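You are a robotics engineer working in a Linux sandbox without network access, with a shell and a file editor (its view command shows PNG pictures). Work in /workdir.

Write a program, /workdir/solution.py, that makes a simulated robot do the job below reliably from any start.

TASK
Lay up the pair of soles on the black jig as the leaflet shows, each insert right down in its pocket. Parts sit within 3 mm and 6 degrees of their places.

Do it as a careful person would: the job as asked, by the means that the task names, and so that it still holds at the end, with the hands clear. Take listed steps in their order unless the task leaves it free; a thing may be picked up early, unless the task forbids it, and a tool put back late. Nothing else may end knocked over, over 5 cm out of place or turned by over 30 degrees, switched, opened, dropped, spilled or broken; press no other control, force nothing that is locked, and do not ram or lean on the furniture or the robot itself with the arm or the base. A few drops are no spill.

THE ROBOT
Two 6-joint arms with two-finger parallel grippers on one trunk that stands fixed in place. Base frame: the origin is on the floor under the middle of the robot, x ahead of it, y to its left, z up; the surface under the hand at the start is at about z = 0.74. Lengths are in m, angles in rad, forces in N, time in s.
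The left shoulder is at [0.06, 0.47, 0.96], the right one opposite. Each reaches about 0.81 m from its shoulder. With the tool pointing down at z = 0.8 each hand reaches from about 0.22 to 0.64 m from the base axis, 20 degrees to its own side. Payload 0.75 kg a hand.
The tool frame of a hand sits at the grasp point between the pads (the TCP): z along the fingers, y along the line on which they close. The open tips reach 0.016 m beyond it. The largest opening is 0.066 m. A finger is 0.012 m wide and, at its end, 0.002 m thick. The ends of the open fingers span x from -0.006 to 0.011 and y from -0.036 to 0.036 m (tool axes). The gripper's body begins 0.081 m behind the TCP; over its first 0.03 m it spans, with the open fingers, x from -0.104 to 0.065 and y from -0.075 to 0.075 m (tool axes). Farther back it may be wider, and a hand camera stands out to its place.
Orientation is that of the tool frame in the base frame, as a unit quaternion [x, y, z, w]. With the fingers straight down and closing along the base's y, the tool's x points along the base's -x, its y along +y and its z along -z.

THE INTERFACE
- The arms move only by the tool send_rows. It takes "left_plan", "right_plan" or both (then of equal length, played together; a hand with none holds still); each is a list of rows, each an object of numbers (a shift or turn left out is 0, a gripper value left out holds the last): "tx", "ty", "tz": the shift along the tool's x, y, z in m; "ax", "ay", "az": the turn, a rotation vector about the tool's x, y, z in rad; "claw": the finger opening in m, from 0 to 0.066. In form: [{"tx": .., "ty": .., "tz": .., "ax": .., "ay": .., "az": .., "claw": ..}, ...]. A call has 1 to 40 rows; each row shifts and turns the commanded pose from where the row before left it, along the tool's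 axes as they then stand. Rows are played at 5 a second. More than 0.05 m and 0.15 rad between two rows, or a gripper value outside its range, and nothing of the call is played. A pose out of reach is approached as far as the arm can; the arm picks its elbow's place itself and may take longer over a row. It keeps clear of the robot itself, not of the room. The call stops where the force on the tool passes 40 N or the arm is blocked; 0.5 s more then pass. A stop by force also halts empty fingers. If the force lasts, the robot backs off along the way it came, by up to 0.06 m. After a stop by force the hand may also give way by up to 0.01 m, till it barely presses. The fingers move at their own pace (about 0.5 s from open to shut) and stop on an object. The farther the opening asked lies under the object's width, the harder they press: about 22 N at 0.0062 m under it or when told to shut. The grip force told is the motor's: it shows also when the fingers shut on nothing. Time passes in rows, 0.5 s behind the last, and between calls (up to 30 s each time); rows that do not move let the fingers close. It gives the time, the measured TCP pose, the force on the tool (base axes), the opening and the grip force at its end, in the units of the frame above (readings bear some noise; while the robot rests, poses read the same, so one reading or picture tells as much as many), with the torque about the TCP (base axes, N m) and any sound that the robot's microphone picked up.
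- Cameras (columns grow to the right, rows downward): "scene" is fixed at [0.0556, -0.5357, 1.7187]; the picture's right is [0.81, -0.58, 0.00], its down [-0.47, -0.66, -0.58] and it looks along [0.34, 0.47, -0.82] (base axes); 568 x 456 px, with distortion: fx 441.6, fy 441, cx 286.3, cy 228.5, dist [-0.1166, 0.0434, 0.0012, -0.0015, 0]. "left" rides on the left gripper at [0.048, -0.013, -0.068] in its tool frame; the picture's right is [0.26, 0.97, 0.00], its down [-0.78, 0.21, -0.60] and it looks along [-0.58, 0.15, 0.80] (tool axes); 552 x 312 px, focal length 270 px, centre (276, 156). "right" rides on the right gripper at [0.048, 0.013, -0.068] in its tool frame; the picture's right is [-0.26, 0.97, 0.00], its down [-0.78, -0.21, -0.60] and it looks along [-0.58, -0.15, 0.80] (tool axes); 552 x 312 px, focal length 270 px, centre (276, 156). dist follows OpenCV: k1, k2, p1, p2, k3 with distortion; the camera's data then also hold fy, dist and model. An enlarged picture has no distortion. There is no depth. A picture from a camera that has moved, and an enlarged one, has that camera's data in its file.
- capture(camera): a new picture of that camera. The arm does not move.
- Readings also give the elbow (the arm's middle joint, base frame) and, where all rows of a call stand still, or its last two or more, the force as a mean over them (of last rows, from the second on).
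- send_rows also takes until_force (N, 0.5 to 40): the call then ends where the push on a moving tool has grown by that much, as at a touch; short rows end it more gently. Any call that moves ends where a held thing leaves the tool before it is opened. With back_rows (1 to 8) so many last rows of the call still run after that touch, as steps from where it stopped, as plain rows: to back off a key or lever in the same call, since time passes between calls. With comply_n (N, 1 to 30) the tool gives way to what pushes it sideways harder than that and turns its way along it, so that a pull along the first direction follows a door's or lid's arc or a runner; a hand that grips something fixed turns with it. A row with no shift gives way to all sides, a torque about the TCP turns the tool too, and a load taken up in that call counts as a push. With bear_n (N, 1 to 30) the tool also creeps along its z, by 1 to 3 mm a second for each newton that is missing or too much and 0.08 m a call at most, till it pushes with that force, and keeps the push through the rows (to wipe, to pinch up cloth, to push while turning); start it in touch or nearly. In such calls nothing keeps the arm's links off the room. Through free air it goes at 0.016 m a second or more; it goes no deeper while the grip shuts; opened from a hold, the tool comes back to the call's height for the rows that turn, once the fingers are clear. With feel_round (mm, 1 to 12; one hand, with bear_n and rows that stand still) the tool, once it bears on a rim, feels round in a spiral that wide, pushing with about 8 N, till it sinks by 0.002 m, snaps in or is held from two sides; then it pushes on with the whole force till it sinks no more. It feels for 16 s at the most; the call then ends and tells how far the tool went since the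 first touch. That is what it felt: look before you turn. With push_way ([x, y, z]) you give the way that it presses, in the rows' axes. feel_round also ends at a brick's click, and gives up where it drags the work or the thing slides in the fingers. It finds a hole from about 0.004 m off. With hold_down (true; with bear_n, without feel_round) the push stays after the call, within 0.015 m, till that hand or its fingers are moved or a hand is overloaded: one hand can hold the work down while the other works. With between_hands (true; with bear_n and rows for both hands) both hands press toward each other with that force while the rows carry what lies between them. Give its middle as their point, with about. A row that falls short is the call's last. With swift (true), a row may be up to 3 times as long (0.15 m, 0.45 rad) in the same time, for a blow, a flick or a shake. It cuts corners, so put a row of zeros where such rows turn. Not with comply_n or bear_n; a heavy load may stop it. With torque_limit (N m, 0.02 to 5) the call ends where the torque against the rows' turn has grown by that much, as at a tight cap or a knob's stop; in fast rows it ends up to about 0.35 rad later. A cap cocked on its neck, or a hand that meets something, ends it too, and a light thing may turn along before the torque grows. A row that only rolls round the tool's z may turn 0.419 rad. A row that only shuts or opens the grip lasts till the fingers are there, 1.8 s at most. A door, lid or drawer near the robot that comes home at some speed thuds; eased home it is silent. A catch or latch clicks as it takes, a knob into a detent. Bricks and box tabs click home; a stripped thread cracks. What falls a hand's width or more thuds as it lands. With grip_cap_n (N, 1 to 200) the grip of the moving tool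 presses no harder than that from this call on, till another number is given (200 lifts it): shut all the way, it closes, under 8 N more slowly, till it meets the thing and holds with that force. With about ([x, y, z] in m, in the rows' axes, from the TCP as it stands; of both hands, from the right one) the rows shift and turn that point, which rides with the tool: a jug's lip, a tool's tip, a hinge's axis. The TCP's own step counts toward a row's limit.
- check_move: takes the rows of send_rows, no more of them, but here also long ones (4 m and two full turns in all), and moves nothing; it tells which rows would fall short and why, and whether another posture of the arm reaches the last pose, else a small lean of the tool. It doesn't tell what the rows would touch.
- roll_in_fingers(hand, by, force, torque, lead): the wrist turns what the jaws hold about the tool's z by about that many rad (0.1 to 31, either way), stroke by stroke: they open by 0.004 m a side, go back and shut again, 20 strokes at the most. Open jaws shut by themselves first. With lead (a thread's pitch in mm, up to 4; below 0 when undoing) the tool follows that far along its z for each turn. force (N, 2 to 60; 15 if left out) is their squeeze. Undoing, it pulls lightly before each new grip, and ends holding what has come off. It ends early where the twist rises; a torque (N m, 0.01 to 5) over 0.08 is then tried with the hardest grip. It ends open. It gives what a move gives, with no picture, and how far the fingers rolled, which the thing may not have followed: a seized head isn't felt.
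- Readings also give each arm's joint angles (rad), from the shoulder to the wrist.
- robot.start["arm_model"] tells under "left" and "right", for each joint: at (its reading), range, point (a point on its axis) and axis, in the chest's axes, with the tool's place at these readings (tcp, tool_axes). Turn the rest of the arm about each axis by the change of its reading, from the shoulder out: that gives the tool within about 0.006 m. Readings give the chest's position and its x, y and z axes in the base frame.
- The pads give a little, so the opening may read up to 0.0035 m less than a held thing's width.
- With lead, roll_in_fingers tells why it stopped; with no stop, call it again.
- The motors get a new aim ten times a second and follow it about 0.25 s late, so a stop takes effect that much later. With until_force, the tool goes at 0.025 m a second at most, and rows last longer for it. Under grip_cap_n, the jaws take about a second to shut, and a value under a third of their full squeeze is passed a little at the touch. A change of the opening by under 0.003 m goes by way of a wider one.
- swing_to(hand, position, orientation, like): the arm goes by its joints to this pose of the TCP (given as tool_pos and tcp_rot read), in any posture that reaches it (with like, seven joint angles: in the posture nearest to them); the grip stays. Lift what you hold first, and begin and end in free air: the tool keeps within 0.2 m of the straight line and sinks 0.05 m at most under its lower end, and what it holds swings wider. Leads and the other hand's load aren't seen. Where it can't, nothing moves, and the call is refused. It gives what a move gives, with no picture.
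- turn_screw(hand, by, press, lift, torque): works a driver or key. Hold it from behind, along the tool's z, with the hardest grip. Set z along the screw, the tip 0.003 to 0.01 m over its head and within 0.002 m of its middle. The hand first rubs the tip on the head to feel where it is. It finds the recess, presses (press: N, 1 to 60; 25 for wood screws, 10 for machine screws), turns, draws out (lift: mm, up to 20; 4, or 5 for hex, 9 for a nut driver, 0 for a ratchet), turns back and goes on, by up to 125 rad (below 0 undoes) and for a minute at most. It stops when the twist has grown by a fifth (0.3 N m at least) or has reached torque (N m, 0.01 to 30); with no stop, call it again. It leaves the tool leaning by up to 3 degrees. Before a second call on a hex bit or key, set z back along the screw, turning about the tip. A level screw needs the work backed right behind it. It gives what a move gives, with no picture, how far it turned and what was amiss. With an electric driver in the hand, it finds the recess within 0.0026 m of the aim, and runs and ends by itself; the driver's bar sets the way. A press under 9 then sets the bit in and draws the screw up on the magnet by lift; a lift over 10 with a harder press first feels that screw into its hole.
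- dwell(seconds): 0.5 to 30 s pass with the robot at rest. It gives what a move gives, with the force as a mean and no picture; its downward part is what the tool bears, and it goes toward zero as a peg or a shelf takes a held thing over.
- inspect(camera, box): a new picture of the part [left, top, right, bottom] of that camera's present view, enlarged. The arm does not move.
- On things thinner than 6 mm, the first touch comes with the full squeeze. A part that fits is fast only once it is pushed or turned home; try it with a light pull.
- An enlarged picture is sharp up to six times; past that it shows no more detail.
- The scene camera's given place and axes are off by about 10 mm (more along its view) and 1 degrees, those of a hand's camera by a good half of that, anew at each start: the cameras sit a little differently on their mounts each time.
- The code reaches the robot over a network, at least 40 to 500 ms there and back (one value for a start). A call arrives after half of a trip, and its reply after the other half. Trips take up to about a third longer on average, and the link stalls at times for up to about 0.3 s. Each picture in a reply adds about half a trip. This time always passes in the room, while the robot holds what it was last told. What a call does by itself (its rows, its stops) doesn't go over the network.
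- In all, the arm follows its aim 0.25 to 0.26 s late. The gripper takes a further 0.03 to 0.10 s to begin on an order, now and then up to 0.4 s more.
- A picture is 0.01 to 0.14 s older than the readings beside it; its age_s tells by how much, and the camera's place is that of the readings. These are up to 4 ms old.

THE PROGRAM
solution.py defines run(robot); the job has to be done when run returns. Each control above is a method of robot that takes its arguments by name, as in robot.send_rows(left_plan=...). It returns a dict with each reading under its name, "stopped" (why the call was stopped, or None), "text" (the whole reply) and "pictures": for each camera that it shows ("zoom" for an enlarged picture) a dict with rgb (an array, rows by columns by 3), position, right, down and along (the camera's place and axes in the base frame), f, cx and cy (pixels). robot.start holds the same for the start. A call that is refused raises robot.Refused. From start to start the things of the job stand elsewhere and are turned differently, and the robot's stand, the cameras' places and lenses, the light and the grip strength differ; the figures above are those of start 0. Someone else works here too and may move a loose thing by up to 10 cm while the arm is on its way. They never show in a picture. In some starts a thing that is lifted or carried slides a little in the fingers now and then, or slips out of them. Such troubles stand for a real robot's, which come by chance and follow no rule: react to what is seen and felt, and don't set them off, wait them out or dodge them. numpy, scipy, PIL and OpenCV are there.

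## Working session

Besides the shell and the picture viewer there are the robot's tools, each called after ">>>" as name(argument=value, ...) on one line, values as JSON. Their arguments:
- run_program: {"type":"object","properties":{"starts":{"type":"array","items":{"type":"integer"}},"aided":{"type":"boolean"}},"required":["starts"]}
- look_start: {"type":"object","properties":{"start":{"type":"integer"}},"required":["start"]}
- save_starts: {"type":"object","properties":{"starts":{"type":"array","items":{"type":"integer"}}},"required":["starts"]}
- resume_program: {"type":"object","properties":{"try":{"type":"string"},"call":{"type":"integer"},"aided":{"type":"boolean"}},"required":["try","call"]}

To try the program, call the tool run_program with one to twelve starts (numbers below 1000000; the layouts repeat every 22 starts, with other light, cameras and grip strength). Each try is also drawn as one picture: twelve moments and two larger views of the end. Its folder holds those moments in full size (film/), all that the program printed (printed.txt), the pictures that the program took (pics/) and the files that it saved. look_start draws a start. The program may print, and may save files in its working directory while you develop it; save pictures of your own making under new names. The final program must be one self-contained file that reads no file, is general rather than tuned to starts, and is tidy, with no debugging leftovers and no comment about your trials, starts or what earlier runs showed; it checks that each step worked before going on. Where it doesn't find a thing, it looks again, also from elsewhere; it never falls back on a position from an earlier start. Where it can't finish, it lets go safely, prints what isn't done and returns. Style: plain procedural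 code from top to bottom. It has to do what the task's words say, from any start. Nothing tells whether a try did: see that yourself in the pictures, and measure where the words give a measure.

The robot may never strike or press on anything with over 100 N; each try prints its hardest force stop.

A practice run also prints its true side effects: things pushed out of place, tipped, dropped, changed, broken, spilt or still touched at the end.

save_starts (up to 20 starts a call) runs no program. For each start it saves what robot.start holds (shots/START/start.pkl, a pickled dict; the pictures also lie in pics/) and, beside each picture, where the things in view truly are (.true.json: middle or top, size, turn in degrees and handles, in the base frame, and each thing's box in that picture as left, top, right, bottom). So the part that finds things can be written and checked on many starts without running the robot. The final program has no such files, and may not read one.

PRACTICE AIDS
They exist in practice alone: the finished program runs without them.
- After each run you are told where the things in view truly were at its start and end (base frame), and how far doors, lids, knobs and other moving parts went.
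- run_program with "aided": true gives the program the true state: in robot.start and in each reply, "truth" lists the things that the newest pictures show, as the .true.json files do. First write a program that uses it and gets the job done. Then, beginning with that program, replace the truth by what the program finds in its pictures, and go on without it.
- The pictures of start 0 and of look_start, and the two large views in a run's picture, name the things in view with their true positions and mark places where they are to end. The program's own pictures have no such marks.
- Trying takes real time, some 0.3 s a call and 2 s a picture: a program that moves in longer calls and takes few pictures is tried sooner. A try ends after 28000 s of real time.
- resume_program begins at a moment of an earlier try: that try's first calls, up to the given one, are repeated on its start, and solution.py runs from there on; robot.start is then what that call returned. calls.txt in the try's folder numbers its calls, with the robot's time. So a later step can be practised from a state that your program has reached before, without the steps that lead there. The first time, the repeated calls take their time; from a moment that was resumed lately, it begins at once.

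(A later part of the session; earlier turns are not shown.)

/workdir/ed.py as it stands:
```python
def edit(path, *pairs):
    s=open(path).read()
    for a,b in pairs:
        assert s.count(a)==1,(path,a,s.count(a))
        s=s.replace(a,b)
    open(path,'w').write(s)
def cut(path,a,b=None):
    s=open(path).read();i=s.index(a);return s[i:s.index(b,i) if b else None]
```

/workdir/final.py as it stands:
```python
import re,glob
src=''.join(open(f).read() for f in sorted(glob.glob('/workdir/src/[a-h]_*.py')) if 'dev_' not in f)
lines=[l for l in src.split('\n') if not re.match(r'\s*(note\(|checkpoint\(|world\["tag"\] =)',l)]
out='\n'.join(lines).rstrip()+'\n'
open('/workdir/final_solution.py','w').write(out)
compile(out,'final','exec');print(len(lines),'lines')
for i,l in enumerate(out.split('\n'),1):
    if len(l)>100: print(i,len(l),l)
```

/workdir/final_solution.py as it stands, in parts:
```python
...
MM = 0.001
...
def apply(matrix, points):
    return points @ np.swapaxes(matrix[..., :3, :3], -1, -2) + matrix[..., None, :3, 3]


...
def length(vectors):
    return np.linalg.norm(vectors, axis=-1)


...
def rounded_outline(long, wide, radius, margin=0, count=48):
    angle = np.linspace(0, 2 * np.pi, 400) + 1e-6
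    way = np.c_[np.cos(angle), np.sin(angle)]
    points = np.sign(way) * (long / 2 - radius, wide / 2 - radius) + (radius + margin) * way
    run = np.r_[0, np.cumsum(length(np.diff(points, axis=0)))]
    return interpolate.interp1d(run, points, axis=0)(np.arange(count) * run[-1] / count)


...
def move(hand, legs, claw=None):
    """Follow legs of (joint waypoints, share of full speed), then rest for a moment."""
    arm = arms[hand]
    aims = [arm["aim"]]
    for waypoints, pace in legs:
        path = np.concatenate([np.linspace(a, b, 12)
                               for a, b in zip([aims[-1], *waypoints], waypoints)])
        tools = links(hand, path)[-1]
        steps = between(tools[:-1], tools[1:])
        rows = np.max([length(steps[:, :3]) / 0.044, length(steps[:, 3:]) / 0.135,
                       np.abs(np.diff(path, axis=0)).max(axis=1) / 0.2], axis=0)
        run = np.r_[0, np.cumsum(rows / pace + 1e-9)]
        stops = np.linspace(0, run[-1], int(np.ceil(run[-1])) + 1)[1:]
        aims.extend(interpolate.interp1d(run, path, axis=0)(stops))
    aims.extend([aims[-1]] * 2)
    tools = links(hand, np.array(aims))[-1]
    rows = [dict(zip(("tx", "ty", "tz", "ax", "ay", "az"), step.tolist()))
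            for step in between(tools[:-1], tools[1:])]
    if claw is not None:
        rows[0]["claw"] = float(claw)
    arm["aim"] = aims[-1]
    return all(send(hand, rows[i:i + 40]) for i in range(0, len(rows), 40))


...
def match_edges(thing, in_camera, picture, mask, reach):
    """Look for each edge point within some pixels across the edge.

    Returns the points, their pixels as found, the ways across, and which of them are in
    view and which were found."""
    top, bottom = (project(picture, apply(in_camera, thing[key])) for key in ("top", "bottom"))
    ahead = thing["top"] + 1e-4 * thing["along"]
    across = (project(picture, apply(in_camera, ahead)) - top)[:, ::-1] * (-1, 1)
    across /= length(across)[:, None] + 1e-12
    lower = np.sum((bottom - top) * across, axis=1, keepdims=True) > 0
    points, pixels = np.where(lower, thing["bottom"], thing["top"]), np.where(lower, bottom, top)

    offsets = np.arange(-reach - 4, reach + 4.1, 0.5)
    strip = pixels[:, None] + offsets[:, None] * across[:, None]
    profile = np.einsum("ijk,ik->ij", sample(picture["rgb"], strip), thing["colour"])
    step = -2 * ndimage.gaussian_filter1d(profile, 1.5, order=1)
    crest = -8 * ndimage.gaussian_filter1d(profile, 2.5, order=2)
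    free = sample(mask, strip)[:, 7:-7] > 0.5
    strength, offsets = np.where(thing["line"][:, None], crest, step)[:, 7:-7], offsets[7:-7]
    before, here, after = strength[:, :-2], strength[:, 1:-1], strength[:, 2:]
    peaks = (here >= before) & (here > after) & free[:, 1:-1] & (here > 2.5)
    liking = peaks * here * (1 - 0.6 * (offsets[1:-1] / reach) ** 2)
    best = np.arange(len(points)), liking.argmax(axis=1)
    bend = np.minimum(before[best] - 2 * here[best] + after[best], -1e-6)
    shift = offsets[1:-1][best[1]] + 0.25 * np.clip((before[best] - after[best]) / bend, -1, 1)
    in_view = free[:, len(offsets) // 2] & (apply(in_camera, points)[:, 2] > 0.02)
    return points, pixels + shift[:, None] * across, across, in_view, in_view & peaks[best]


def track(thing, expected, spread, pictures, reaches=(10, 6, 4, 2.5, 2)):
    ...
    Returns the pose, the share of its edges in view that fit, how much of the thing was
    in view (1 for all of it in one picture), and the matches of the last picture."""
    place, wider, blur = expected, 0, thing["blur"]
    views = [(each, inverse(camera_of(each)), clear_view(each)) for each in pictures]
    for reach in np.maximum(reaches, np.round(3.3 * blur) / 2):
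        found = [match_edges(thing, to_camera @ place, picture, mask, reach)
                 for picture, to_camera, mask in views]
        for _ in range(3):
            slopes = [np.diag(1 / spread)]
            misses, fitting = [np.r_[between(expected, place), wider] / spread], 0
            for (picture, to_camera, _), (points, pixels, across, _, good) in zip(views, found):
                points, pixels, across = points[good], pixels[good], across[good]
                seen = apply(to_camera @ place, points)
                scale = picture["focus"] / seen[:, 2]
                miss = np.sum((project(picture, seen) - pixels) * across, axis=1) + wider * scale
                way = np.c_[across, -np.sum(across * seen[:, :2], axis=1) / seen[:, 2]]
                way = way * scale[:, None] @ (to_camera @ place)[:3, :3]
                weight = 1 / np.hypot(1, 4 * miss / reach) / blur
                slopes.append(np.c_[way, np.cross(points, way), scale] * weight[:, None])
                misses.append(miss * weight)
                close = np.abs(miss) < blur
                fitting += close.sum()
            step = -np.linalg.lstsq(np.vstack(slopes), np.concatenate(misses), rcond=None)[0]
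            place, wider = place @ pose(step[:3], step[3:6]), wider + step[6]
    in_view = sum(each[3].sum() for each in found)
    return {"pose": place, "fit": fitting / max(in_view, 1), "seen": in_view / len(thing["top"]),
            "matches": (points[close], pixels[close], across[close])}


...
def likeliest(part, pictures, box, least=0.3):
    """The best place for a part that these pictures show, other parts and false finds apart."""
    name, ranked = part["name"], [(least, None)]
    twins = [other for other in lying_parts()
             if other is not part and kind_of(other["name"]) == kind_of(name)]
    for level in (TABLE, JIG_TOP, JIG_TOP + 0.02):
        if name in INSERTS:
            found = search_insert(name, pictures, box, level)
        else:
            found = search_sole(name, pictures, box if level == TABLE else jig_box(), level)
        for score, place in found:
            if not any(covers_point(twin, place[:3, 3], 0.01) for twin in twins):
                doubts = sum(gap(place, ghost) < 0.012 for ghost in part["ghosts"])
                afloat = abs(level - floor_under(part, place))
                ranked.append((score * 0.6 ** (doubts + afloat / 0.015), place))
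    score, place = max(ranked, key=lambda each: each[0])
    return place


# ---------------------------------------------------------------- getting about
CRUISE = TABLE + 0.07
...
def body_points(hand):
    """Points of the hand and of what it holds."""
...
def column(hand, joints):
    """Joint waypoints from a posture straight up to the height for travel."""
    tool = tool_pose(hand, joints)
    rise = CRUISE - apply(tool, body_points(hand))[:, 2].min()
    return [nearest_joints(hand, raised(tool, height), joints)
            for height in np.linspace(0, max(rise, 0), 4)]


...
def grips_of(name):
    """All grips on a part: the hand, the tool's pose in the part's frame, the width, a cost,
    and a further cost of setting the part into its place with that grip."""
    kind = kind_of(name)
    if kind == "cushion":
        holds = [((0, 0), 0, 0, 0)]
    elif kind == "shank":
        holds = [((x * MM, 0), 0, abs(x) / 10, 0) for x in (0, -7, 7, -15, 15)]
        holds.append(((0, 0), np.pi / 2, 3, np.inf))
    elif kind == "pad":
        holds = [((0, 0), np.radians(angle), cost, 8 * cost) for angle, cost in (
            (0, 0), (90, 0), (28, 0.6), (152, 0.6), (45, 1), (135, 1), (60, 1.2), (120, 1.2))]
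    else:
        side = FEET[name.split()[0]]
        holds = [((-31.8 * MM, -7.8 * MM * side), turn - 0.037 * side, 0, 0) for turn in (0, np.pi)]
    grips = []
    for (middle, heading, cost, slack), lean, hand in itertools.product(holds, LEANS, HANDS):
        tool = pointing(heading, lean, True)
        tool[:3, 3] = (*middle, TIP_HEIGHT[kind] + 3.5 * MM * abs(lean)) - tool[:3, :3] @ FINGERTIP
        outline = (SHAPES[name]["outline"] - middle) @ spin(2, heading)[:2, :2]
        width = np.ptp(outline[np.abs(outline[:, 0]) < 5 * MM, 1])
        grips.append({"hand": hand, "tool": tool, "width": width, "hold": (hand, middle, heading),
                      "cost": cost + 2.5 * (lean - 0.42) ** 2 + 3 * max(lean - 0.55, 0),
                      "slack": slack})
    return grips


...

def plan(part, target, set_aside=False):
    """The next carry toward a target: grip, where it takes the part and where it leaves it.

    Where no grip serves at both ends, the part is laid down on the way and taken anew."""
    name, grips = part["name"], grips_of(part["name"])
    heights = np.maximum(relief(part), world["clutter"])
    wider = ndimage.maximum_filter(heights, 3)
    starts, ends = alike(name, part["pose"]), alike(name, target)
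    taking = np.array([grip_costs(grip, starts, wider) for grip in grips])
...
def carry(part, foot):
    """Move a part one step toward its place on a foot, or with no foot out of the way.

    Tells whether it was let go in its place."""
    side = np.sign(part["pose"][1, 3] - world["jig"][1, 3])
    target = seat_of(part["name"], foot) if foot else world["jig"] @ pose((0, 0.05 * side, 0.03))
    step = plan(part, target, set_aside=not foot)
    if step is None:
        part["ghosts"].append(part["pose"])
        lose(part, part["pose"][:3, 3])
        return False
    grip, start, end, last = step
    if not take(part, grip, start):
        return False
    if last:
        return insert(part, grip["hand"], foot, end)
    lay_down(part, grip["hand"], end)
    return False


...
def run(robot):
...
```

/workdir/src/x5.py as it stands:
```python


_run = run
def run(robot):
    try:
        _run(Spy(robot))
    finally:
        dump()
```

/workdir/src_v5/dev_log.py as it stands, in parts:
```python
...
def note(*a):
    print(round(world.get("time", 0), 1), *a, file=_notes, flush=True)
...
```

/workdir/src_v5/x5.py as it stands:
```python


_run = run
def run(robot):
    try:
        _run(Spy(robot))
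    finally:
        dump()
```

```bash
cd /workdir && python - <<'EOF'
from ed import *
edit('src/e_world.py',('''    score, place = max(ranked, key=lambda each: each[0])
    note("likeliest", name, sorted([round(float(r[0]), 2) for r in ranked])[::-1][:4], place is not None and place[:3, 3])
    return place
''','''    note("likeliest", name, sorted([round(float(r[0]), 2) for r in ranked])[::-1][:4], [r[1] is not None and r[1][:3, 3] for r in sorted(ranked, key=lambda r: -r[0])[:1]])
    return max(ranked, key=lambda each: each[0])[1]
'''))
edit('src/a_shapes.py',('''    run = np.r_[0, np.cumsum(length(np.diff(points, axis=0)))]
    return interpolate.interp1d(run, points, axis=0)(np.arange(count) * run[-1] / count)''','''    arc = np.r_[0, np.cumsum(length(np.diff(points, axis=0)))]
    return interpolate.interp1d(arc, points, axis=0)(np.arange(count) * arc[-1] / count)'''))
edit('src/b_arm.py',('''        run = np.r_[0, np.cumsum(rows / pace + 1e-9)]
        stops = np.linspace(0, run[-1], int(np.ceil(run[-1])) + 1)[1:]
        aims.extend(interpolate.interp1d(run, path, axis=0)(stops))''','''        clock = np.r_[0, np.cumsum(rows / pace + 1e-9)]
        stops = np.linspace(0, clock[-1], int(np.ceil(clock[-1])) + 1)[1:]
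        aims.extend(interpolate.interp1d(clock, path, axis=0)(stops))'''))
edit('src/c_vision.py',('''    lower = np.sum((bottom - top) * across, axis=1, keepdims=True) > 0
    points, pixels = np.where(lower, thing["bottom"], thing["top"]), np.where(lower, bottom, top)''','''    wall = np.sum((bottom - top) * across, axis=1, keepdims=True) > 0
    points, pixels = np.where(wall, thing["bottom"], thing["top"]), np.where(wall, bottom, top)'''),
('slopes = [np.diag(1 / spread)]','rates = [np.diag(1 / spread)]'),
('slopes.append(np.c_[way','rates.append(np.c_[way'),
('np.vstack(slopes)','np.vstack(rates)'))
edit('src/f_plan.py',('''    rise = CRUISE - apply(tool, body_points(hand))[:, 2].min()''','''    climb = CRUISE - apply(tool, body_points(hand))[:, 2].min()'''),
('max(rise, 0), 4)','max(climb, 0), 4)'))
s=open('src/f_plan.py').read()
s=s.replace('holds = [','pinches = [').replace('holds.append','pinches.append').replace('itertools.product(holds,','itertools.product(pinches,').replace('set_aside','clearing')
open('src/f_plan.py','w').write(s)
edit('src/h_run.py',('set_aside=not foot','clearing=not foot'))
EOF
python final.py && ./mk.sh x5.py && grep -n "pinches\|clearing" final_solution.py
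```

```text
1721 lines
1080 102         pinches = [((-31.8 * MM, -7.8 * MM * side), turn - 0.037 * side, 0, 0) for turn in (0, np.pi)]
1805 ../solution.py
1071:        pinches = [((0, 0), 0, 0, 0)]
1073:        pinches = [((x * MM, 0), 0, abs(x) / 10, 0) for x in (0, -7, 7, -15, 15)]
1074:        pinches.append(((0, 0), np.pi / 2, 3, np.inf))
1076:        pinches = [((0, 0), np.radians(angle), cost, 8 * cost) for angle, cost in (
1080:        pinches = [((-31.8 * MM, -7.8 * MM * side), turn - 0.037 * side, 0, 0) for turn in (0, np.pi)]
1082:    for (middle, heading, cost, slack), lean, hand in itertools.product(pinches, LEANS, HANDS):
1142:def plan(part, target, clearing=False):
1158:    totals = taking.min(axis=1) + to_go + (np.inf if clearing else 0)
1162:        places = free_spots(name, heights, jig_too=not clearing)
1170:            by_spot = there + np.minimum(onward, 20 if clearing else np.inf) + detour
1618:    step = plan(part, target, clearing=not foot)
```

```bash
cd /workdir && python - <<'EOF'
from ed import *
edit('src/f_plan.py',('''        pinches = [((-31.8 * MM, -7.8 * MM * side), turn - 0.037 * side, 0, 0) for turn in (0, np.pi)]''','''        waist = (-31.8 * MM, -7.8 * MM * side)
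        pinches = [(waist, turn - 0.037 * side, 0, 0) for turn in (0, np.pi)]'''))
EOF
python final.py && ./mk.sh x5.py
```

```text
1722 lines
1806 ../solution.py
```

>>> run_program(starts=[6,7,8,22,24,25], aided=true)

```text
start 6: the program ran to its end; ended at 1101 s after 576 calls; force stops 0; side effects: none; picture: runs/024_start6/film.png
truly, at the start (base frame, m): left-foot outsole middle [0.468, 0.16, 0.749], turned 0.0 degrees; left-foot midsole middle [0.413, -0.216, 0.752], turned -1.0 degrees; heel cushion middle [0.318, 0.154, 0.746], turned -176.0 degrees; arch shank middle [0.285, 0.07, 0.743], turned 166.0 degrees; forefoot pad middle [0.496, -0.386, 0.744], turned -110.0 degrees; right-foot outsole middle [0.539, 0.291, 0.749], turned 8.0 degrees; right-foot midsole middle [0.4, -0.418, 0.752], turned -94.0 degrees; heel cushion middle [0.314, 0.229, 0.746], turned -92.0 degrees; arch shank middle [0.421, -0.005, 0.755], turned -94.0 degrees; forefoot pad middle [0.304, -0.349, 0.744], turned 99.0 degrees; shank rest middle [0.298, 0.01, 0.745], turned -90.0 degrees; shank rest middle [0.298, -0.11, 0.745], turned -90.0 degrees
truly, at the end (base frame, m): left-foot outsole middle [0.482, 0.011, 0.761], turned 0.0 degrees; left-foot midsole middle [0.482, 0.011, 0.768], turned 0.0 degrees; heel cushion middle [0.401, -0.113, 0.773], turned 39.0 degrees; arch shank middle [0.463, -0.118, 0.773], turned -180.0 degrees; forefoot pad middle [0.531, -0.111, 0.768], turned -179.0 degrees; right-foot outsole middle [0.481, -0.111, 0.761], turned 0.0 degrees; right-foot midsole middle [0.481, -0.111, 0.768], turned 0.0 degrees; heel cushion middle [0.402, 0.013, 0.773], turned -150.0 degrees; arch shank middle [0.464, 0.019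, 0.773], turned 0.0 degrees; forefoot pad middle [0.532, 0.011, 0.768], turned 0.0 degrees; shank rest middle [0.298, -0.11, 0.745], turned -90.0 degrees; shank rest middle [0.298, 0.01, 0.745], turned -90.0 degrees

start 7: the program ran to its end; ended at 1122 s after 507 calls; force stops 0; side effects: none; picture: runs/024_start7/film.png
truly, at the start (base frame, m): left-foot outsole middle [0.521, 0.161, 0.749], turned -8.0 degrees; left-foot midsole middle [0.541, -0.236, 0.752], turned -179.0 degrees; heel cushion middle [0.351, 0.093, 0.746], turned -18.0 degrees; arch shank middle [0.624, 0.025, 0.755], turned -85.0 degrees; forefoot pad middle [0.377, -0.224, 0.744], turned -105.0 degrees; right-foot outsole middle [0.538, 0.291, 0.749], turned -171.0 degrees; right-foot midsole middle [0.549, -0.451, 0.752], turned -171.0 degrees; heel cushion middle [0.361, 0.234, 0.746], turned -128.0 degrees; arch shank middle [0.423, -0.326, 0.743], turned -143.0 degrees; forefoot pad middle [0.363, -0.421, 0.744], turned 95.0 degrees; shank rest middle [0.348, 0.01, 0.745], turned -90.0 degrees; shank rest middle [0.348, -0.11, 0.745], turned -90.0 degrees
truly, at the end (base frame, m): left-foot outsole middle [0.521, 0.161, 0.749], turned -8.0 degrees; left-foot midsole middle [0.541, -0.236, 0.752], turned -179.0 degrees; heel cushion middle [0.351, 0.093, 0.746], turned -18.0 degrees; arch shank middle [0.624, 0.025, 0.755], turned -85.0 degrees; forefoot pad middle [0.377, -0.224, 0.744], turned -105.0 degrees; right-foot outsole middle [0.538, 0.291, 0.749], turned -171.0 degrees; right-foot midsole middle [0.549, -0.451, 0.752], turned -171.0 degrees; heel cushion middle [0.361, 0.234, 0.746], turned -128.0 degrees; arch shank middle [0.423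, -0.326, 0.743], turned -143.0 degrees; forefoot pad middle [0.363, -0.421, 0.744], turned 95.0 degrees; shank rest middle [0.348, -0.11, 0.745], turned -90.0 degrees; shank rest middle [0.348, 0.01, 0.745], turned -90.0 degrees
Not done: the right outsole is not in its place.
Not done: the left outsole is not in its place.
Not done: the right midsole is not in its place.
Not done: the left midsole is not in its place.
Not done: the right cushion is not in its place.
Not done: the left cushion is not in its place.
Not done: the right shank is not in its place.
Not done: the left shank is not in its place.
Not done: the right pad is not in its place.
Not done: the left pad is not in its place.

start 8: the program ran to its end; ended at 1214 s after 644 calls; force stops 0; side effects: none; picture: runs/024_start8/film.png
truly, at the start (base frame, m): left-foot outsole middle [0.551, 0.186, 0.749], turned 5.0 degrees; left-foot midsole middle [0.507, -0.234, 0.752], turned 169.0 degrees; heel cushion middle [0.353, 0.114, 0.746], turned -48.0 degrees; arch shank middle [0.315, 0.133, 0.743], turned 67.0 degrees; forefoot pad middle [0.638, -0.389, 0.744], turned -131.0 degrees; right-foot outsole middle [0.506, 0.365, 0.749], turned -147.0 degrees; right-foot midsole middle [0.417, -0.44, 0.752], turned -78.0 degrees; heel cushion middle [0.353, 0.223, 0.746], turned 119.0 degrees; arch shank middle [0.541, 0.006, 0.755], turned 167.0 degrees; forefoot pad middle [0.305, -0.317, 0.744], turned 58.0 degrees; shank rest middle [0.348, 0.01, 0.745], turned -90.0 degrees
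truly, at the end (base frame, m): left-foot outsole middle [0.53, 0.012, 0.761], turned 0.0 degrees; left-foot midsole middle [0.53, 0.012, 0.768], turned 0.0 degrees; heel cushion middle [0.454, -0.112, 0.773], turned -90.0 degrees; arch shank middle [0.512, 0.02, 0.773], turned 0.0 degrees; forefoot pad middle [0.583, -0.11, 0.768], turned 180.0 degrees; right-foot outsole middle [0.532, -0.111, 0.761], turned 0.0 degrees; right-foot midsole middle [0.533, -0.111, 0.768], turned 0.0 degrees; heel cushion middle [0.45, 0.013, 0.773], turned 67.0 degrees; arch shank middle [0.515, -0.117, 0.773], turned 180.0 degrees; forefoot pad middle [0.581, 0.013, 0.768], turned -179.0 degrees; shank rest middle [0.348, -0.11, 0.745], turned -90.0 degrees; shank rest middle [0.348, 0.01, 0.745], turned -90.0 degrees

start 22: the program ran to its end; ended at 1067 s after 540 calls; force stops 1, the hardest at 46 N; side effects: none; picture: runs/024_start22/film.png
truly, at the start (base frame, m): left-foot outsole middle [0.561, 0.161, 0.749], turned -1.0 degrees; left-foot midsole middle [0.531, -0.275, 0.752], turned -165.0 degrees; heel cushion middle [0.321, 0.274, 0.746], turned -67.0 degrees; arch shank middle [0.49, -0.068, 0.755], turned 89.0 degrees; forefoot pad middle [0.372, -0.249, 0.744], turned -166.0 degrees; right-foot outsole middle [0.518, 0.391, 0.749], turned -86.0 degrees; right-foot midsole middle [0.571, -0.419, 0.752], turned 7.0 degrees; heel cushion middle [0.359, 0.118, 0.746], turned 68.0 degrees; arch shank middle [0.272, 0.129, 0.743], turned 101.0 degrees; forefoot pad middle [0.282, -0.259, 0.744], turned -33.0 degrees; shank rest middle [0.298, 0.01, 0.745], turned -90.0 degrees
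truly, at the end (base frame, m): left-foot outsole middle [0.48, 0.01, 0.761], turned 0.0 degrees; left-foot midsole middle [0.531, -0.275, 0.752], turned -165.0 degrees; heel cushion middle [0.321, 0.274, 0.746], turned -67.0 degrees; arch shank middle [0.469, -0.22, 0.743], turned -179.0 degrees; forefoot pad middle [0.372, -0.249, 0.744], turned -166.0 degrees; right-foot outsole middle [0.484, -0.108, 0.769], turned -39.0 degrees; right-foot midsole middle [0.485, -0.108, 0.775], turned -39.0 degrees; heel cushion middle [0.359, 0.118, 0.746], turned 68.0 degrees; arch shank middle [0.272, 0.129, 0.743], turned 101.0 degrees; forefoot pad middle [0.282, -0.259, 0.744], turned -33.0 degrees; shank rest middle [0.298, -0.11, 0.745], turned -90.0 degrees; shank rest middle [0.298, 0.01, 0.745], turned -90.0 degrees
Not done: the right midsole is not in its place.
Not done: the left midsole is not in its place.
Not done: the right cushion is not in its place.
Not done: the left cushion is not in its place.
Not done: the right shank is not in its place.
Not done: the left shank is not in its place.
Not done: the right pad is not in its place.
Not done: the left pad is not in its place.

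start 24: the program ran to its end; ended at 942 s after 520 calls; force stops 0; side effects: none; picture: runs/024_start24/film.png
truly, at the start (base frame, m): left-foot outsole middle [0.527, 0.147, 0.749], turned -1.0 degrees; left-foot midsole middle [0.512, -0.232, 0.752], turned -6.0 degrees; heel cushion middle [0.326, 0.108, 0.746], turned -58.0 degrees; arch shank middle [0.344, -0.246, 0.743], turned 0.0 degrees; forefoot pad middle [0.387, -0.436, 0.744], turned -152.0 degrees; right-foot outsole middle [0.493, 0.335, 0.749], turned -10.0 degrees; right-foot midsole middle [0.618, -0.434, 0.752], turned -169.0 degrees; heel cushion middle [0.338, 0.205, 0.746], turned -39.0 degrees; arch shank middle [0.568, 0.071, 0.755], turned -170.0 degrees; forefoot pad middle [0.695, -0.318, 0.744], turned 173.0 degrees; shank rest middle [0.348, -0.11, 0.745], turned -90.0 degrees; shank rest middle [0.348, 0.01, 0.745], turned -90.0 degrees
truly, at the end (base frame, m): left-foot outsole middle [0.532, 0.01, 0.761], turned 0.0 degrees; left-foot midsole middle [0.533, 0.011, 0.768], turned 0.0 degrees; heel cushion middle [0.453, -0.111, 0.773], turned -110.0 degrees; arch shank middle [0.514, -0.116, 0.773], turned 180.0 degrees; forefoot pad middle [0.583, -0.109, 0.768], turned 0.0 degrees; right-foot outsole middle [0.532, -0.11, 0.761], turned 0.0 degrees; right-foot midsole middle [0.532, -0.109, 0.768], turned 0.0 degrees; heel cushion middle [0.453, 0.012, 0.773], turned -163.0 degrees; arch shank middle [0.514, 0.018, 0.773], turned -180.0 degrees; forefoot pad middle [0.583, 0.011, 0.768], turned -180.0 degrees; shank rest middle [0.348, -0.11, 0.745], turned -90.0 degrees; shank rest middle [0.348, 0.01, 0.745], turned -90.0 degrees

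start 25: the program ran to its end; ended at 1016 s after 563 calls; force stops 0; side effects: none; picture: runs/024_start25/film.png
truly, at the start (base frame, m): left-foot outsole middle [0.552, 0.177, 0.749], turned 2.0 degrees; left-foot midsole middle [0.512, -0.269, 0.752], turned 167.0 degrees; heel cushion middle [0.338, 0.151, 0.746], turned 73.0 degrees; arch shank middle [0.547, -0.057, 0.755], turned 154.0 degrees; forefoot pad middle [0.351, -0.287, 0.744], turned -16.0 degrees; right-foot outsole middle [0.481, 0.395, 0.749], turned 176.0 degrees; right-foot midsole middle [0.637, -0.4, 0.752], turned -177.0 degrees; heel cushion middle [0.421, 0.301, 0.746], turned -29.0 degrees; arch shank middle [0.344, -0.252, 0.749], turned -39.0 degrees; forefoot pad middle [0.364, -0.371, 0.744], turned 172.0 degrees; shank rest middle [0.348, 0.01, 0.745], turned -90.0 degrees; shank rest middle [0.348, -0.11, 0.745], turned -90.0 degrees
truly, at the end (base frame, m): left-foot outsole middle [0.53, 0.01, 0.761], turned 0.0 degrees; left-foot midsole middle [0.531, 0.009, 0.768], turned 0.0 degrees; heel cushion middle [0.45, -0.112, 0.773], turned 20.0 degrees; arch shank middle [0.379, 0.107, 0.743], turned 31.0 degrees; forefoot pad middle [0.341, -0.302, 0.744], turned -18.0 degrees; right-foot outsole middle [0.53, -0.111, 0.761], turned 0.0 degrees; right-foot midsole middle [0.53, -0.111, 0.768], turned 0.0 degrees; heel cushion middle [0.451, 0.011, 0.773], turned -148.0 degrees; arch shank middle [0.342, -0.255, 0.748], turned -39.0 degrees; forefoot pad middle [0.364, -0.371, 0.744], turned 172.0 degrees; shank rest middle [0.348, -0.11, 0.745], turned -90.0 degrees; shank rest middle [0.348, 0.01, 0.745], turned -90.0 degrees
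Not done: the right shank is not in its place.
Not done: the left shank is not in its place.
Not done: the right pad is not in its place.
Not done: the left pad is not in its place.
```

```bash
cd /workdir && cut -c1-200 runs/024_start7/notes.txt | head -70; echo ......; tail -5 runs/024_start7/notes.txt | cut -c1-200
```

```text
79.6 calibrated left 9
79.6 fingertips left 1.0 [-0.2251 -1.2093  0.5487  0.5719  0.1017 -0.7886]
115.2 rms 12 0.19333128036289418
164.3 calibrated right 9
164.3 fingertips right 1.0 [ 0.3338  0.4696  1.6916  0.9332  0.1032 -1.5724]
164.3 likeliest left outsole [0.7, 0.3, 0.27, 0.16] [array([0.5218, 0.158 , 0.7397])]
164.3 likeliest right outsole [0.6, 0.3, 0.17, 0.03] [array([0.5389, 0.2883, 0.74  ])]
164.3 likeliest left midsole [0.82, 0.39, 0.3, 0.18] [array([ 0.5395, -0.2372,  0.7398])]
164.3 likeliest right midsole [0.86, 0.3, 0.07, 0.05] [array([ 0.5467, -0.4552,  0.74  ])]
164.3 likeliest cushion [0.91, 0.9, 0.55, 0.43] [array([0.3615, 0.2321, 0.74  ])]
164.3 likeliest shank [0.75, 0.73, 0.45, 0.43] [array([0.6225, 0.0224, 0.752 ])]
164.3 likeliest pad [0.94, 0.86, 0.53, 0.51] [array([ 0.3609, -0.4227,  0.74  ])]
164.3 likeliest cushion [0.9, 0.55, 0.3, 0.14] [array([0.3507, 0.091 , 0.74  ])]
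164.3 likeliest shank [0.73, 0.43, 0.37, 0.35] [array([ 0.4211, -0.3264,  0.74  ])]
164.3 likeliest pad [0.86, 0.49, 0.32, 0.3] [array([ 0.3755, -0.224 ,  0.74  ])]
164.3 CHECKPOINT 68 ready
164.3 plan shank left cost inf take inf lean 0.15 True [ 0.5307 -0.0023  0.77  ] -0.0
218.1 likeliest shank [0.54, 0.36, 0.3, 0.25] [array([0.6232, 0.0224, 0.752 ])]
218.1 plan shank left cost inf take inf lean 0.15 True [ 0.5307 -0.0023  0.77  ] -0.0
227.0 likeliest shank [0.33, 0.3, 0.22, 0.15] [array([0.6234, 0.0229, 0.752 ])]
227.0 plan shank left cost inf take inf lean 0.15 True [ 0.5307 -0.0023  0.77  ] -0.0
235.7 likeliest shank [0.3, 0.19, 0.13, 0.09] [False]
290.5 likeliest shank [0.25, 0.23, 0.21, 0.17] [False]
349.3 likeliest shank [0.27, 0.22, 0.22, 0.21] [array([0.6186, 0.0342, 0.772 ])]
349.3 plan shank left cost inf take inf lean 0.15 True [ 0.5307 -0.0023  0.77  ] -0.0
373.1 likeliest shank [0.3, 0.13, 0.12, 0.05] [False]
428.1 likeliest shank [0.29, 0.25, 0.23, 0.17] [array([ 0.6551, -0.0664,  0.752 ])]
428.1 plan shank left cost inf take inf lean 0.15 True [ 0.5304 -0.1023  0.77  ] -0.0
459.8 likeliest shank [0.3, 0.28, 0.19, 0.08] [False]
515.6 likeliest shank [0.25, 0.24, 0.18, 0.15] [False]
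574.8 likeliest shank [0.24, 0.21, 0.19, 0.15] [array([0.6191, 0.0476, 0.772 ])]
574.8 plan shank left cost inf take inf lean 0.15 True [ 0.5307 -0.0023  0.77  ] -0.0
597.0 likeliest shank [0.3, 0.13, 0.12, 0.05] [False]
652.1 likeliest shank [0.25, 0.24, 0.17, 0.16] [False]
710.2 likeliest shank [0.22, 0.21, 0.15, 0.14] [array([0.6189, 0.0037, 0.772 ])]
710.2 plan shank left cost inf take inf lean 0.15 True [ 0.5307 -0.0023  0.77  ] -0.0
731.9 likeliest shank [0.3, 0.19, 0.12, 0.05] [False]
786.5 likeliest shank [0.25, 0.16, 0.14, 0.12] [False]
843.1 likeliest shank [0.22, 0.18, 0.15, 0.14] [array([0.5551, 0.0529, 0.752 ])]
843.1 plan shank left cost 6.6 take 0.0 lean 0.52 False [0.35 0.16 0.74] 0.79
855.8   look shank 1 [(np.float64(0.46), np.float64(1.0), False)]
869.5 likeliest shank [0.3, 0.13, 0.11, 0.05] [False]
923.9 likeliest shank [0.25, 0.17, 0.17, 0.14] [False]
980.6 likeliest shank [0.18, 0.15, 0.13, 0.13] [array([0.6233, 0.0227, 0.752 ])]
980.6 plan shank left cost inf take inf lean 0.15 True [ 0.5307 -0.0023  0.77  ] -0.0
1001.7 likeliest shank [0.3, 0.08, 0.07, 0.03] [False]
1056.3 likeliest shank [0.25, 0.16, 0.16, 0.14] [False]
1113.4 likeliest shank [0.15, 0.14, 0.14, 0.13] [False]
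......
980.6 likeliest shank [0.18, 0.15, 0.13, 0.13] [array([0.6233, 0.0227, 0.752 ])]
980.6 plan shank left cost inf take inf lean 0.15 True [ 0.5307 -0.0023  0.77  ] -0.0
1001.7 likeliest shank [0.3, 0.08, 0.07, 0.03] [False]
1056.3 likeliest shank [0.25, 0.16, 0.16, 0.14] [False]
1113.4 likeliest shank [0.15, 0.14, 0.14, 0.13] [False]
```

View /workdir/runs/024_start7/film.png

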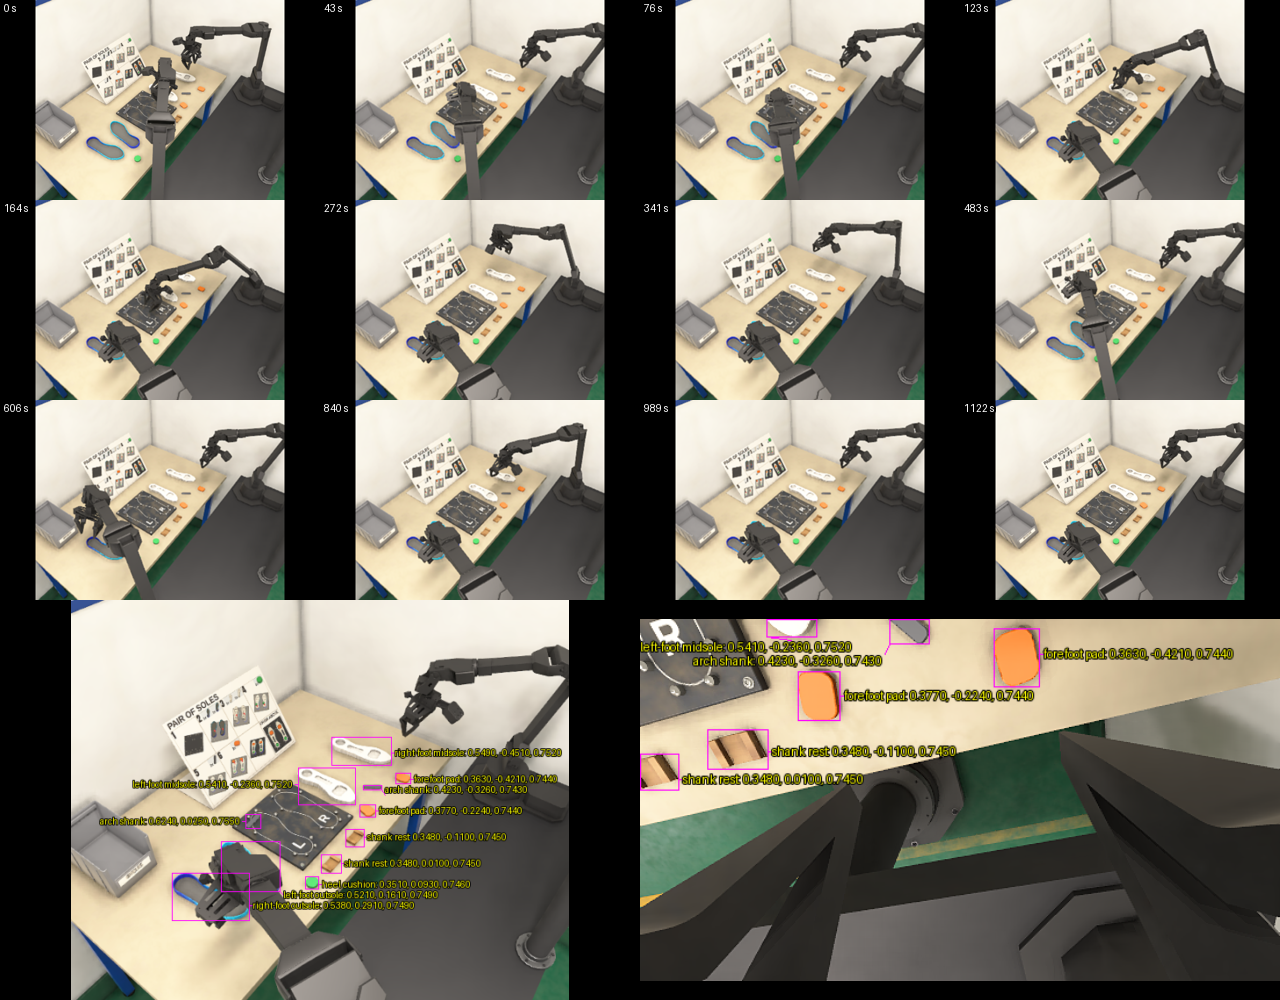

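```bash
cd /workdir && cut -c1-220 runs/024_start22/notes.txt | sed 's/np.float64//g' | sed -n '16,150p'
```

```text
166.5 CHECKPOINT 68 ready
166.5 plan shank right cost 4.8 take 0.0 lean 0.42 False [ 0.47 -0.22  0.74] 3.14
199.1   look shank 1 [((1.0), (0.9), True), ((1.0), (0.9), True)]
202.2   look shank 2 [((0.98), (1.9), True), ((0.98), (1.9), True), ((0.98), (1.9), True)]
202.2     seen [-0.4141 -0.0174 -0.054  -0.0063  5.1618 -3.6362] z 0.7519
211.6   gripped [ 0.1697 -0.3585 -0.4945] [-0.2507 -0.9563 -1.3955] width 15.0 of 16.0
218.4   held fit 1.00 seen 0.60 [-1.5342  0.4119 -0.222  -0.     -9.6239  6.581 ]
226.9   laid [ 0.971   0.4849 -0.4942  0.3543 -1.7105 -1.3779]
230.4 CHECKPOINT 88 right outsole
230.4 plan right outsole left cost 5.5 take 0.0 lean 0.52 False [0.4524 0.0085 0.752 ] 1.57
242.9   look right outsole 1 [((0.82), (0.75), True)]
245.9   look right outsole 2 [((0.91), (1.32), True)]
245.9     seen [ 0.8069 -0.0697 -0.753  -4.5436  5.4295  4.0107] z 0.7388
255.2   gripped [-1.3876  0.2991 -0.9526] [-0.9008  0.4521 -0.9404] width 57.6 of 56.4
264.9   held fit 0.72 seen 0.36 [  0.7468  -0.5816  -1.8322   0.2169 -24.021   -7.6744]
273.2   laid [ 0.5404  0.4826 -0.2893  1.5337  2.079  -0.543 ]
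276.2 plan right outsole right cost 0.0 take 0.0 lean 0.42 True [ 0.482  -0.1115  0.752 ] -0.01
293.7   look right outsole 1 [((1.0), (0.45), True)]
296.7   look right outsole 2 [((0.94), (1.05), True)]
296.7     seen [-0.7551  0.863   0.0746  0.6397 13.6801  6.2756] z 0.7521
306.0   gripped [ 0.0462 -0.4606  0.5037] [ 0.2582 -0.3062 -0.2344] width 57.1 of 56.4
319.4   held fit 0.97 seen 0.33 [-1.1398 -0.3105  0.0756 -0.8438 10.0303  4.5204]
322.5   held fit 0.94 seen 0.33 [-0.3661  0.0006 -0.2544  4.3361  0.46   -0.4932]
322.5   seat fit 0.98 seen 0.19 [ 0.1317  0.3827  0.0001  0.      0.     -1.3396]
327.3   over [ 0.3243  0.4692 12.9053 -0.4361 -0.1679 -2.6443]
329.3   in [ 0.8779  0.4886  4.6546 -0.7152 -7.509  -5.4416] depth 0.0
342.7   pressed [0.9473 0.1383 2.3666] [-11.4, -10.8, 23.8]
349.0   look right outsole 2 [((1.0), (1.23), True)]
349.0   CHECK right outsole side 2.4 up 7.3 mean 4.1 proud 2.4 {'centre': [0.483, -0.109, 0.765], 'yaw': 0.0, 'tilt': 5, 'foot_top_z': [0.751, 0.78]}
349.0 plan right outsole right cost 0.0 take 0.0 lean 0.42 True [ 0.482  -0.1111  0.752 ] -0.01
351.6   look right outsole 1 [((1.0), (0.64), True)]
354.5   look right outsole 2 [((0.99), (1.24), True)]
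354.5     seen [-0.1584  0.1781 -0.0637 19.1741  2.4875 -0.3529] z 0.7563
363.7   gripped [-0.0636 -0.1249 -0.5597] [ 0.1132 -0.8094 -1.2519] width 56.7 of 56.4
367.8   held fit 0.95 seen 0.33 [-0.8206 -1.232  -0.1377  9.7371 -1.3112 -8.1067]
370.9   held fit 0.97 seen 0.33 [ 0.1063  0.0701 -0.0316  7.3294  1.7714  1.2082]
370.9   seat fit 0.98 seen 0.18 [ 0.3312  0.0871  0.0001  0.      0.     -0.1667]
375.8   over [-1.4258 -1.1885  9.4357 -5.2014  4.573   2.2968]
379.9   held fit 0.94 seen 0.33 [-0.1776  0.0175 -0.162   7.7371  0.5861  0.0896]
379.9   seat fit 0.95 seen 0.18 [-0.3464 -0.2652 -0.0001 -0.     -0.     -0.1227]
384.9   over [ 0.0884 -0.3938 10.9189 -0.3998  5.5362 -1.9472]
386.7   in [ 0.5251 -0.4043  5.1533 -0.4726  0.4898 -4.4209] depth 0.0
400.1   pressed [ 1.0241 -0.1319  1.2767] [-9.4, -7.5, 23.0]
406.3   look right outsole 2 [((1.0), (1.25), True)]
406.3   CHECK right outsole side 1.8 up 4.8 mean 2.8 proud 1.3 {'centre': [0.482, -0.11, 0.764], 'yaw': 0.0, 'tilt': 1, 'foot_top_z': [0.752, 0.777]}
406.3 plan right outsole right cost 0.0 take 0.0 lean 0.42 True [ 0.482  -0.1113  0.752 ] -0.01
408.9   look right outsole 1 [((0.99), (0.6), True)]
411.9   look right outsole 2 [((0.97), (1.21), True)]
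411.9     seen [ 0.2446 -0.0544  0.0913 -5.8499  1.8747  0.3812] z 0.7549
421.3   gripped [-0.7216 -0.2904  0.1526] [ 0.5414 -1.702  -0.742 ] width 56.7 of 56.4
425.6   held fit 0.91 seen 0.34 [ -0.3207  -1.9047  -0.1948   5.6246 -17.2177  -0.9757]
428.7   held fit 0.94 seen 0.34 [-0.0085  0.0391 -0.11    8.4169  1.718   0.4329]
428.7   seat fit 0.97 seen 0.19 [ 0.1532  0.1452  0.     -0.      0.      0.0538]
433.6   over [ 0.4324 -0.2144 11.98   -3.6027 -1.0492 -1.7371]
435.5   in [  1.0991  -0.0918   5.664   -3.9696 -10.1727  -4.4166] depth 0.0
448.9   pressed [0.5083 0.2823 1.5759] [-9.8, -9.1, 21.4]
455.3   look right outsole 2 [((1.0), (1.25), True)]
455.3   CHECK right outsole side 2.0 up 5.0 mean 2.9 proud 1.6 {'centre': [0.483, -0.11, 0.764], 'yaw': 0.0, 'tilt': 2, 'foot_top_z': [0.751, 0.777]}
455.3 plan right outsole right cost 0.0 take 0.0 lean 0.42 True [ 0.4821 -0.1111  0.752 ] -0.01
457.9   look right outsole 1 [((0.99), (0.59), True)]
460.9   look right outsole 2 [((0.99), (1.2), True)]
460.9     seen [-0.1632  0.0031  0.0028  1.072   2.3134  0.3458] z 0.7550
469.5   gripped [0.3783 0.2173 0.1845] [ 1.327  -2.2937 -0.3078] width 57.0 of 56.4
473.7   held fit 0.94 seen 0.35 [ -0.1537  -2.4297   0.2095  12.8725 -19.7795   3.0297]
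476.9   held fit 0.96 seen 0.34 [0.1626 0.0504 0.0312 6.745  1.2407 1.0023]
476.9   seat fit 0.95 seen 0.19 [-0.0468 -0.0283  0.0001  0.      0.     -0.3007]
481.8   over [ 0.3347 -0.5324 11.7705 -2.4346 -3.9211 -5.854 ]
483.7   in [-0.5787 -0.9827  2.0868 -3.1228 -2.2521 -4.5479] depth 0.0
495.8   pressed [ 0.4173 -0.1192  0.0892] [-2.3, -1.8, 11.9]
501.9   look right outsole 2 [((1.0), (1.27), True)]
501.9   CHECK right outsole side 1.9 up 1.9 mean 1.0 proud 0.1 {'centre': [0.482, -0.11, 0.761], 'yaw': 0.0, 'tilt': 0, 'foot_top_z': [0.752, 0.771]}
501.9 CHECKPOINT 244 left outsole
501.9 plan left outsole left cost 0.0 take 0.0 lean 0.42 True [0.4831 0.0088 0.752 ] -0.01
508.9   look left outsole 1 [((0.9), (0.57), True)]
511.6   look left outsole 2 [((0.93), (1.21), True)]
511.6     seen [ 0.2395 -0.0162  0.1093  5.7219 11.5769 -0.7707] z 0.7397
520.8   gripped [-0.4153  0.2007 -1.0653] [-0.3096  0.5981 -1.2635] width 56.8 of 56.4
525.3   held fit 0.79 seen 0.33 [ 2.437   1.2628  0.1663  1.0624  6.0861 -1.4522]
528.7   held fit 0.94 seen 0.33 [ 0.0111  0.0064  0.0042 -0.7115  0.4552  0.4236]
528.7   seat fit 0.82 seen 0.28 [-0.6151 -0.1837 -0.0001 -0.      0.      0.3724]
533.6   over [ 0.079  -0.2887 11.7837  1.3306 -1.047   0.4597]
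535.3   in [ 1.0968 -0.5467  6.1215 -5.0421 -6.2941  8.8889] depth 0.0
548.8   pressed [ 1.735  -0.1645  3.1794] [-14.4, 17.5, 17.5]
554.9   look left outsole 2 [((0.98), (1.32), True)]
554.9   CHECK left outsole side 2.9 up 8.4 mean 4.9 proud 3.2 {'centre': [0.482, 0.008, 0.766], 'yaw': 0.0, 'tilt': 6, 'foot_top_z': [0.751, 0.78]}
554.9 plan left outsole left cost 0.0 take 0.0 lean 0.42 True [0.4825 0.0087 0.752 ] -0.01
557.5   look left outsole 1 [((1.0), (0.59), True)]
560.6   look left outsole 2 [((0.97), (1.22), True)]
560.6     seen [ -0.2853  -0.4654  -0.8296 -33.0433   3.4931   0.0867] z 0.7563
570.9   gripped [-0.4116 -0.0789  0.4623] [0.3552 0.4825 0.4448] width 56.8 of 56.4
575.4   held fit 0.85 seen 0.36 [ 2.5259  1.0128  0.2155  2.0486 -0.4823 -2.3061]
578.7   held fit 0.94 seen 0.36 [ 0.1069 -0.0224  0.0413  0.4963  0.24   -0.4952]
578.7   seat fit 0.83 seen 0.29 [-0.3317  0.1711 -0.0002 -0.     -0.     -0.5907]
583.6   over [ 0.5874  0.7907 10.5258 -0.7584  4.7869  3.9688]
587.7   held fit 0.91 seen 0.36 [-0.0135 -0.0001  0.0482  0.6372 -0.3587 -0.3178]
587.7   seat fit 0.86 seen 0.28 [ 0.0347 -0.0978 -0.0001 -0.      0.      0.8701]
592.7   over [-0.6248  1.411  10.4027  0.0548 -0.9705  0.4176]
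596.8   held fit 0.91 seen 0.36 [ 0.1374 -0.0083  0.062   2.0365  0.5161 -0.8861]
596.8   seat fit 0.81 seen 0.28 [-0.1794  0.0666 -0.0001 -0.      0.      0.8334]
601.7   over [  0.8039   0.2729  12.9315 -11.5303  -6.426    3.7141]
603.7   in [  2.5737   0.0816   4.5687 -11.7965 -15.7418   3.0144] depth 0.0
615.7   pressed [ 0.2918 -0.2581  0.6069] [-1.1, -0.6, 11.3]
621.9   look left outsole 2 [((0.99), (1.32), True)]
621.9   CHECK left outsole side 1.8 up 1.9 mean 0.8 proud 0.6 {'centre': [0.48, 0.01, 0.761], 'yaw': 0.0, 'tilt': 0, 'foot_top_z': [0.752, 0.771]}
621.9 CHECKPOINT 321 right midsole
621.9 plan right midsole right cost 0.3 take 0.0 lean 0.10 True [ 0.4824 -0.1104  0.7559] -0.02
632.4   look right midsole 1 [((1.0), (0.75), True)]
635.1   look right midsole 2 [((1.0), (1.44), True)]
635.1     seen [-0.2566 -0.4119  0.2697  2.5639 -1.9846 -0.1699] z 0.7396
643.7   gripped [-0.5125  0.0278  0.221 ] [-0.0107 -0.0991 -0.2982] width 49.5 of 49.2
649.2   held fit 0.88 seen 0.58 [ 0.2113 -0.7026 -0.1748 -3.5785 -4.0491  1.5169]
652.6   held fit 0.96 seen 0.58 [-0.0741  0.0234  0.1007  0.3314  1.6187  1.016 ]
652.6   seat fit 0.78 seen 0.11 [ 0.2725  0.2105  0.     -0.      0.     -0.7185]
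657.6   over [ 0.1075  0.5631 15.3674  1.548  -2.4759  0.1958]
659.5   in [ 0.6811  0.8069 10.1589  5.5498 -4.7127  1.5302] depth 0.9
673.7   pressed [-0.5189  0.774  -3.4353] [7.2, 3.6, 7.2]
680.2   look right midsole 2 [((0.25), (1.75), True)]
697.0 likeliest right midsole [0.49, 0.34, 0.3, 0.26] [array([ 0.4796, -0.1116,  0.7535])]
697.0 plan right midsole right cost 0.0 take 0.0 lean 0.42 True [ 0.4827 -0.1102  0.7559] -0.02
702.6   look right midsole 1 [((0.99), (0.71), True)]
705.6   look right midsole 2 [((0.98), (1.25), True)]
705.6     seen [   1.2176   -3.8507   11.1087 -216.0625  -38.1967    2.5228] z 0.7646
705.6   moved [   1.2176   -3.8507   11.1087 -216.0625  -38.1967    2.5228]
705.6 plan right midsole right cost 1.8 take 1.8 lean 0.42 True [ 0.4827 -0.1102  0.7559] -0.02
708.1   look right midsole 1 [((0.99), (0.63), True)]
711.6   look right midsole 2 [((0.99), (1.26), True)]
711.6     seen [ 0.129  -0.2603 -0.0344 -0.0539 -0.4576  0.0495] z 0.7647
721.5   gripped [-0.8892 -0.5412 -0.6542] [-0.8882 -0.4415 -0.8485] width 55.4 of 49.2
721.5   NOT HELD 0.0554
724.6 plan right midsole right cost 2.5 take 1.7 lean 0.15 True [ 0.4827 -0.1102  0.7559] -0.02
731.0   look right midsole 1 [((1.0), (0.33), True)]
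734.4   look right midsole 2 [((1.0), (1.03), True)]
734.4     seen [-0.2613  0.8807  0.3624  7.2556  0.506  -4.0393] z 0.7648
748.1   gripped [0.8392 0.7736 0.0375] [ 0.8433  0.9825 -0.4522] width 56.1 of 49.2
748.1   NOT HELD 0.0561
```

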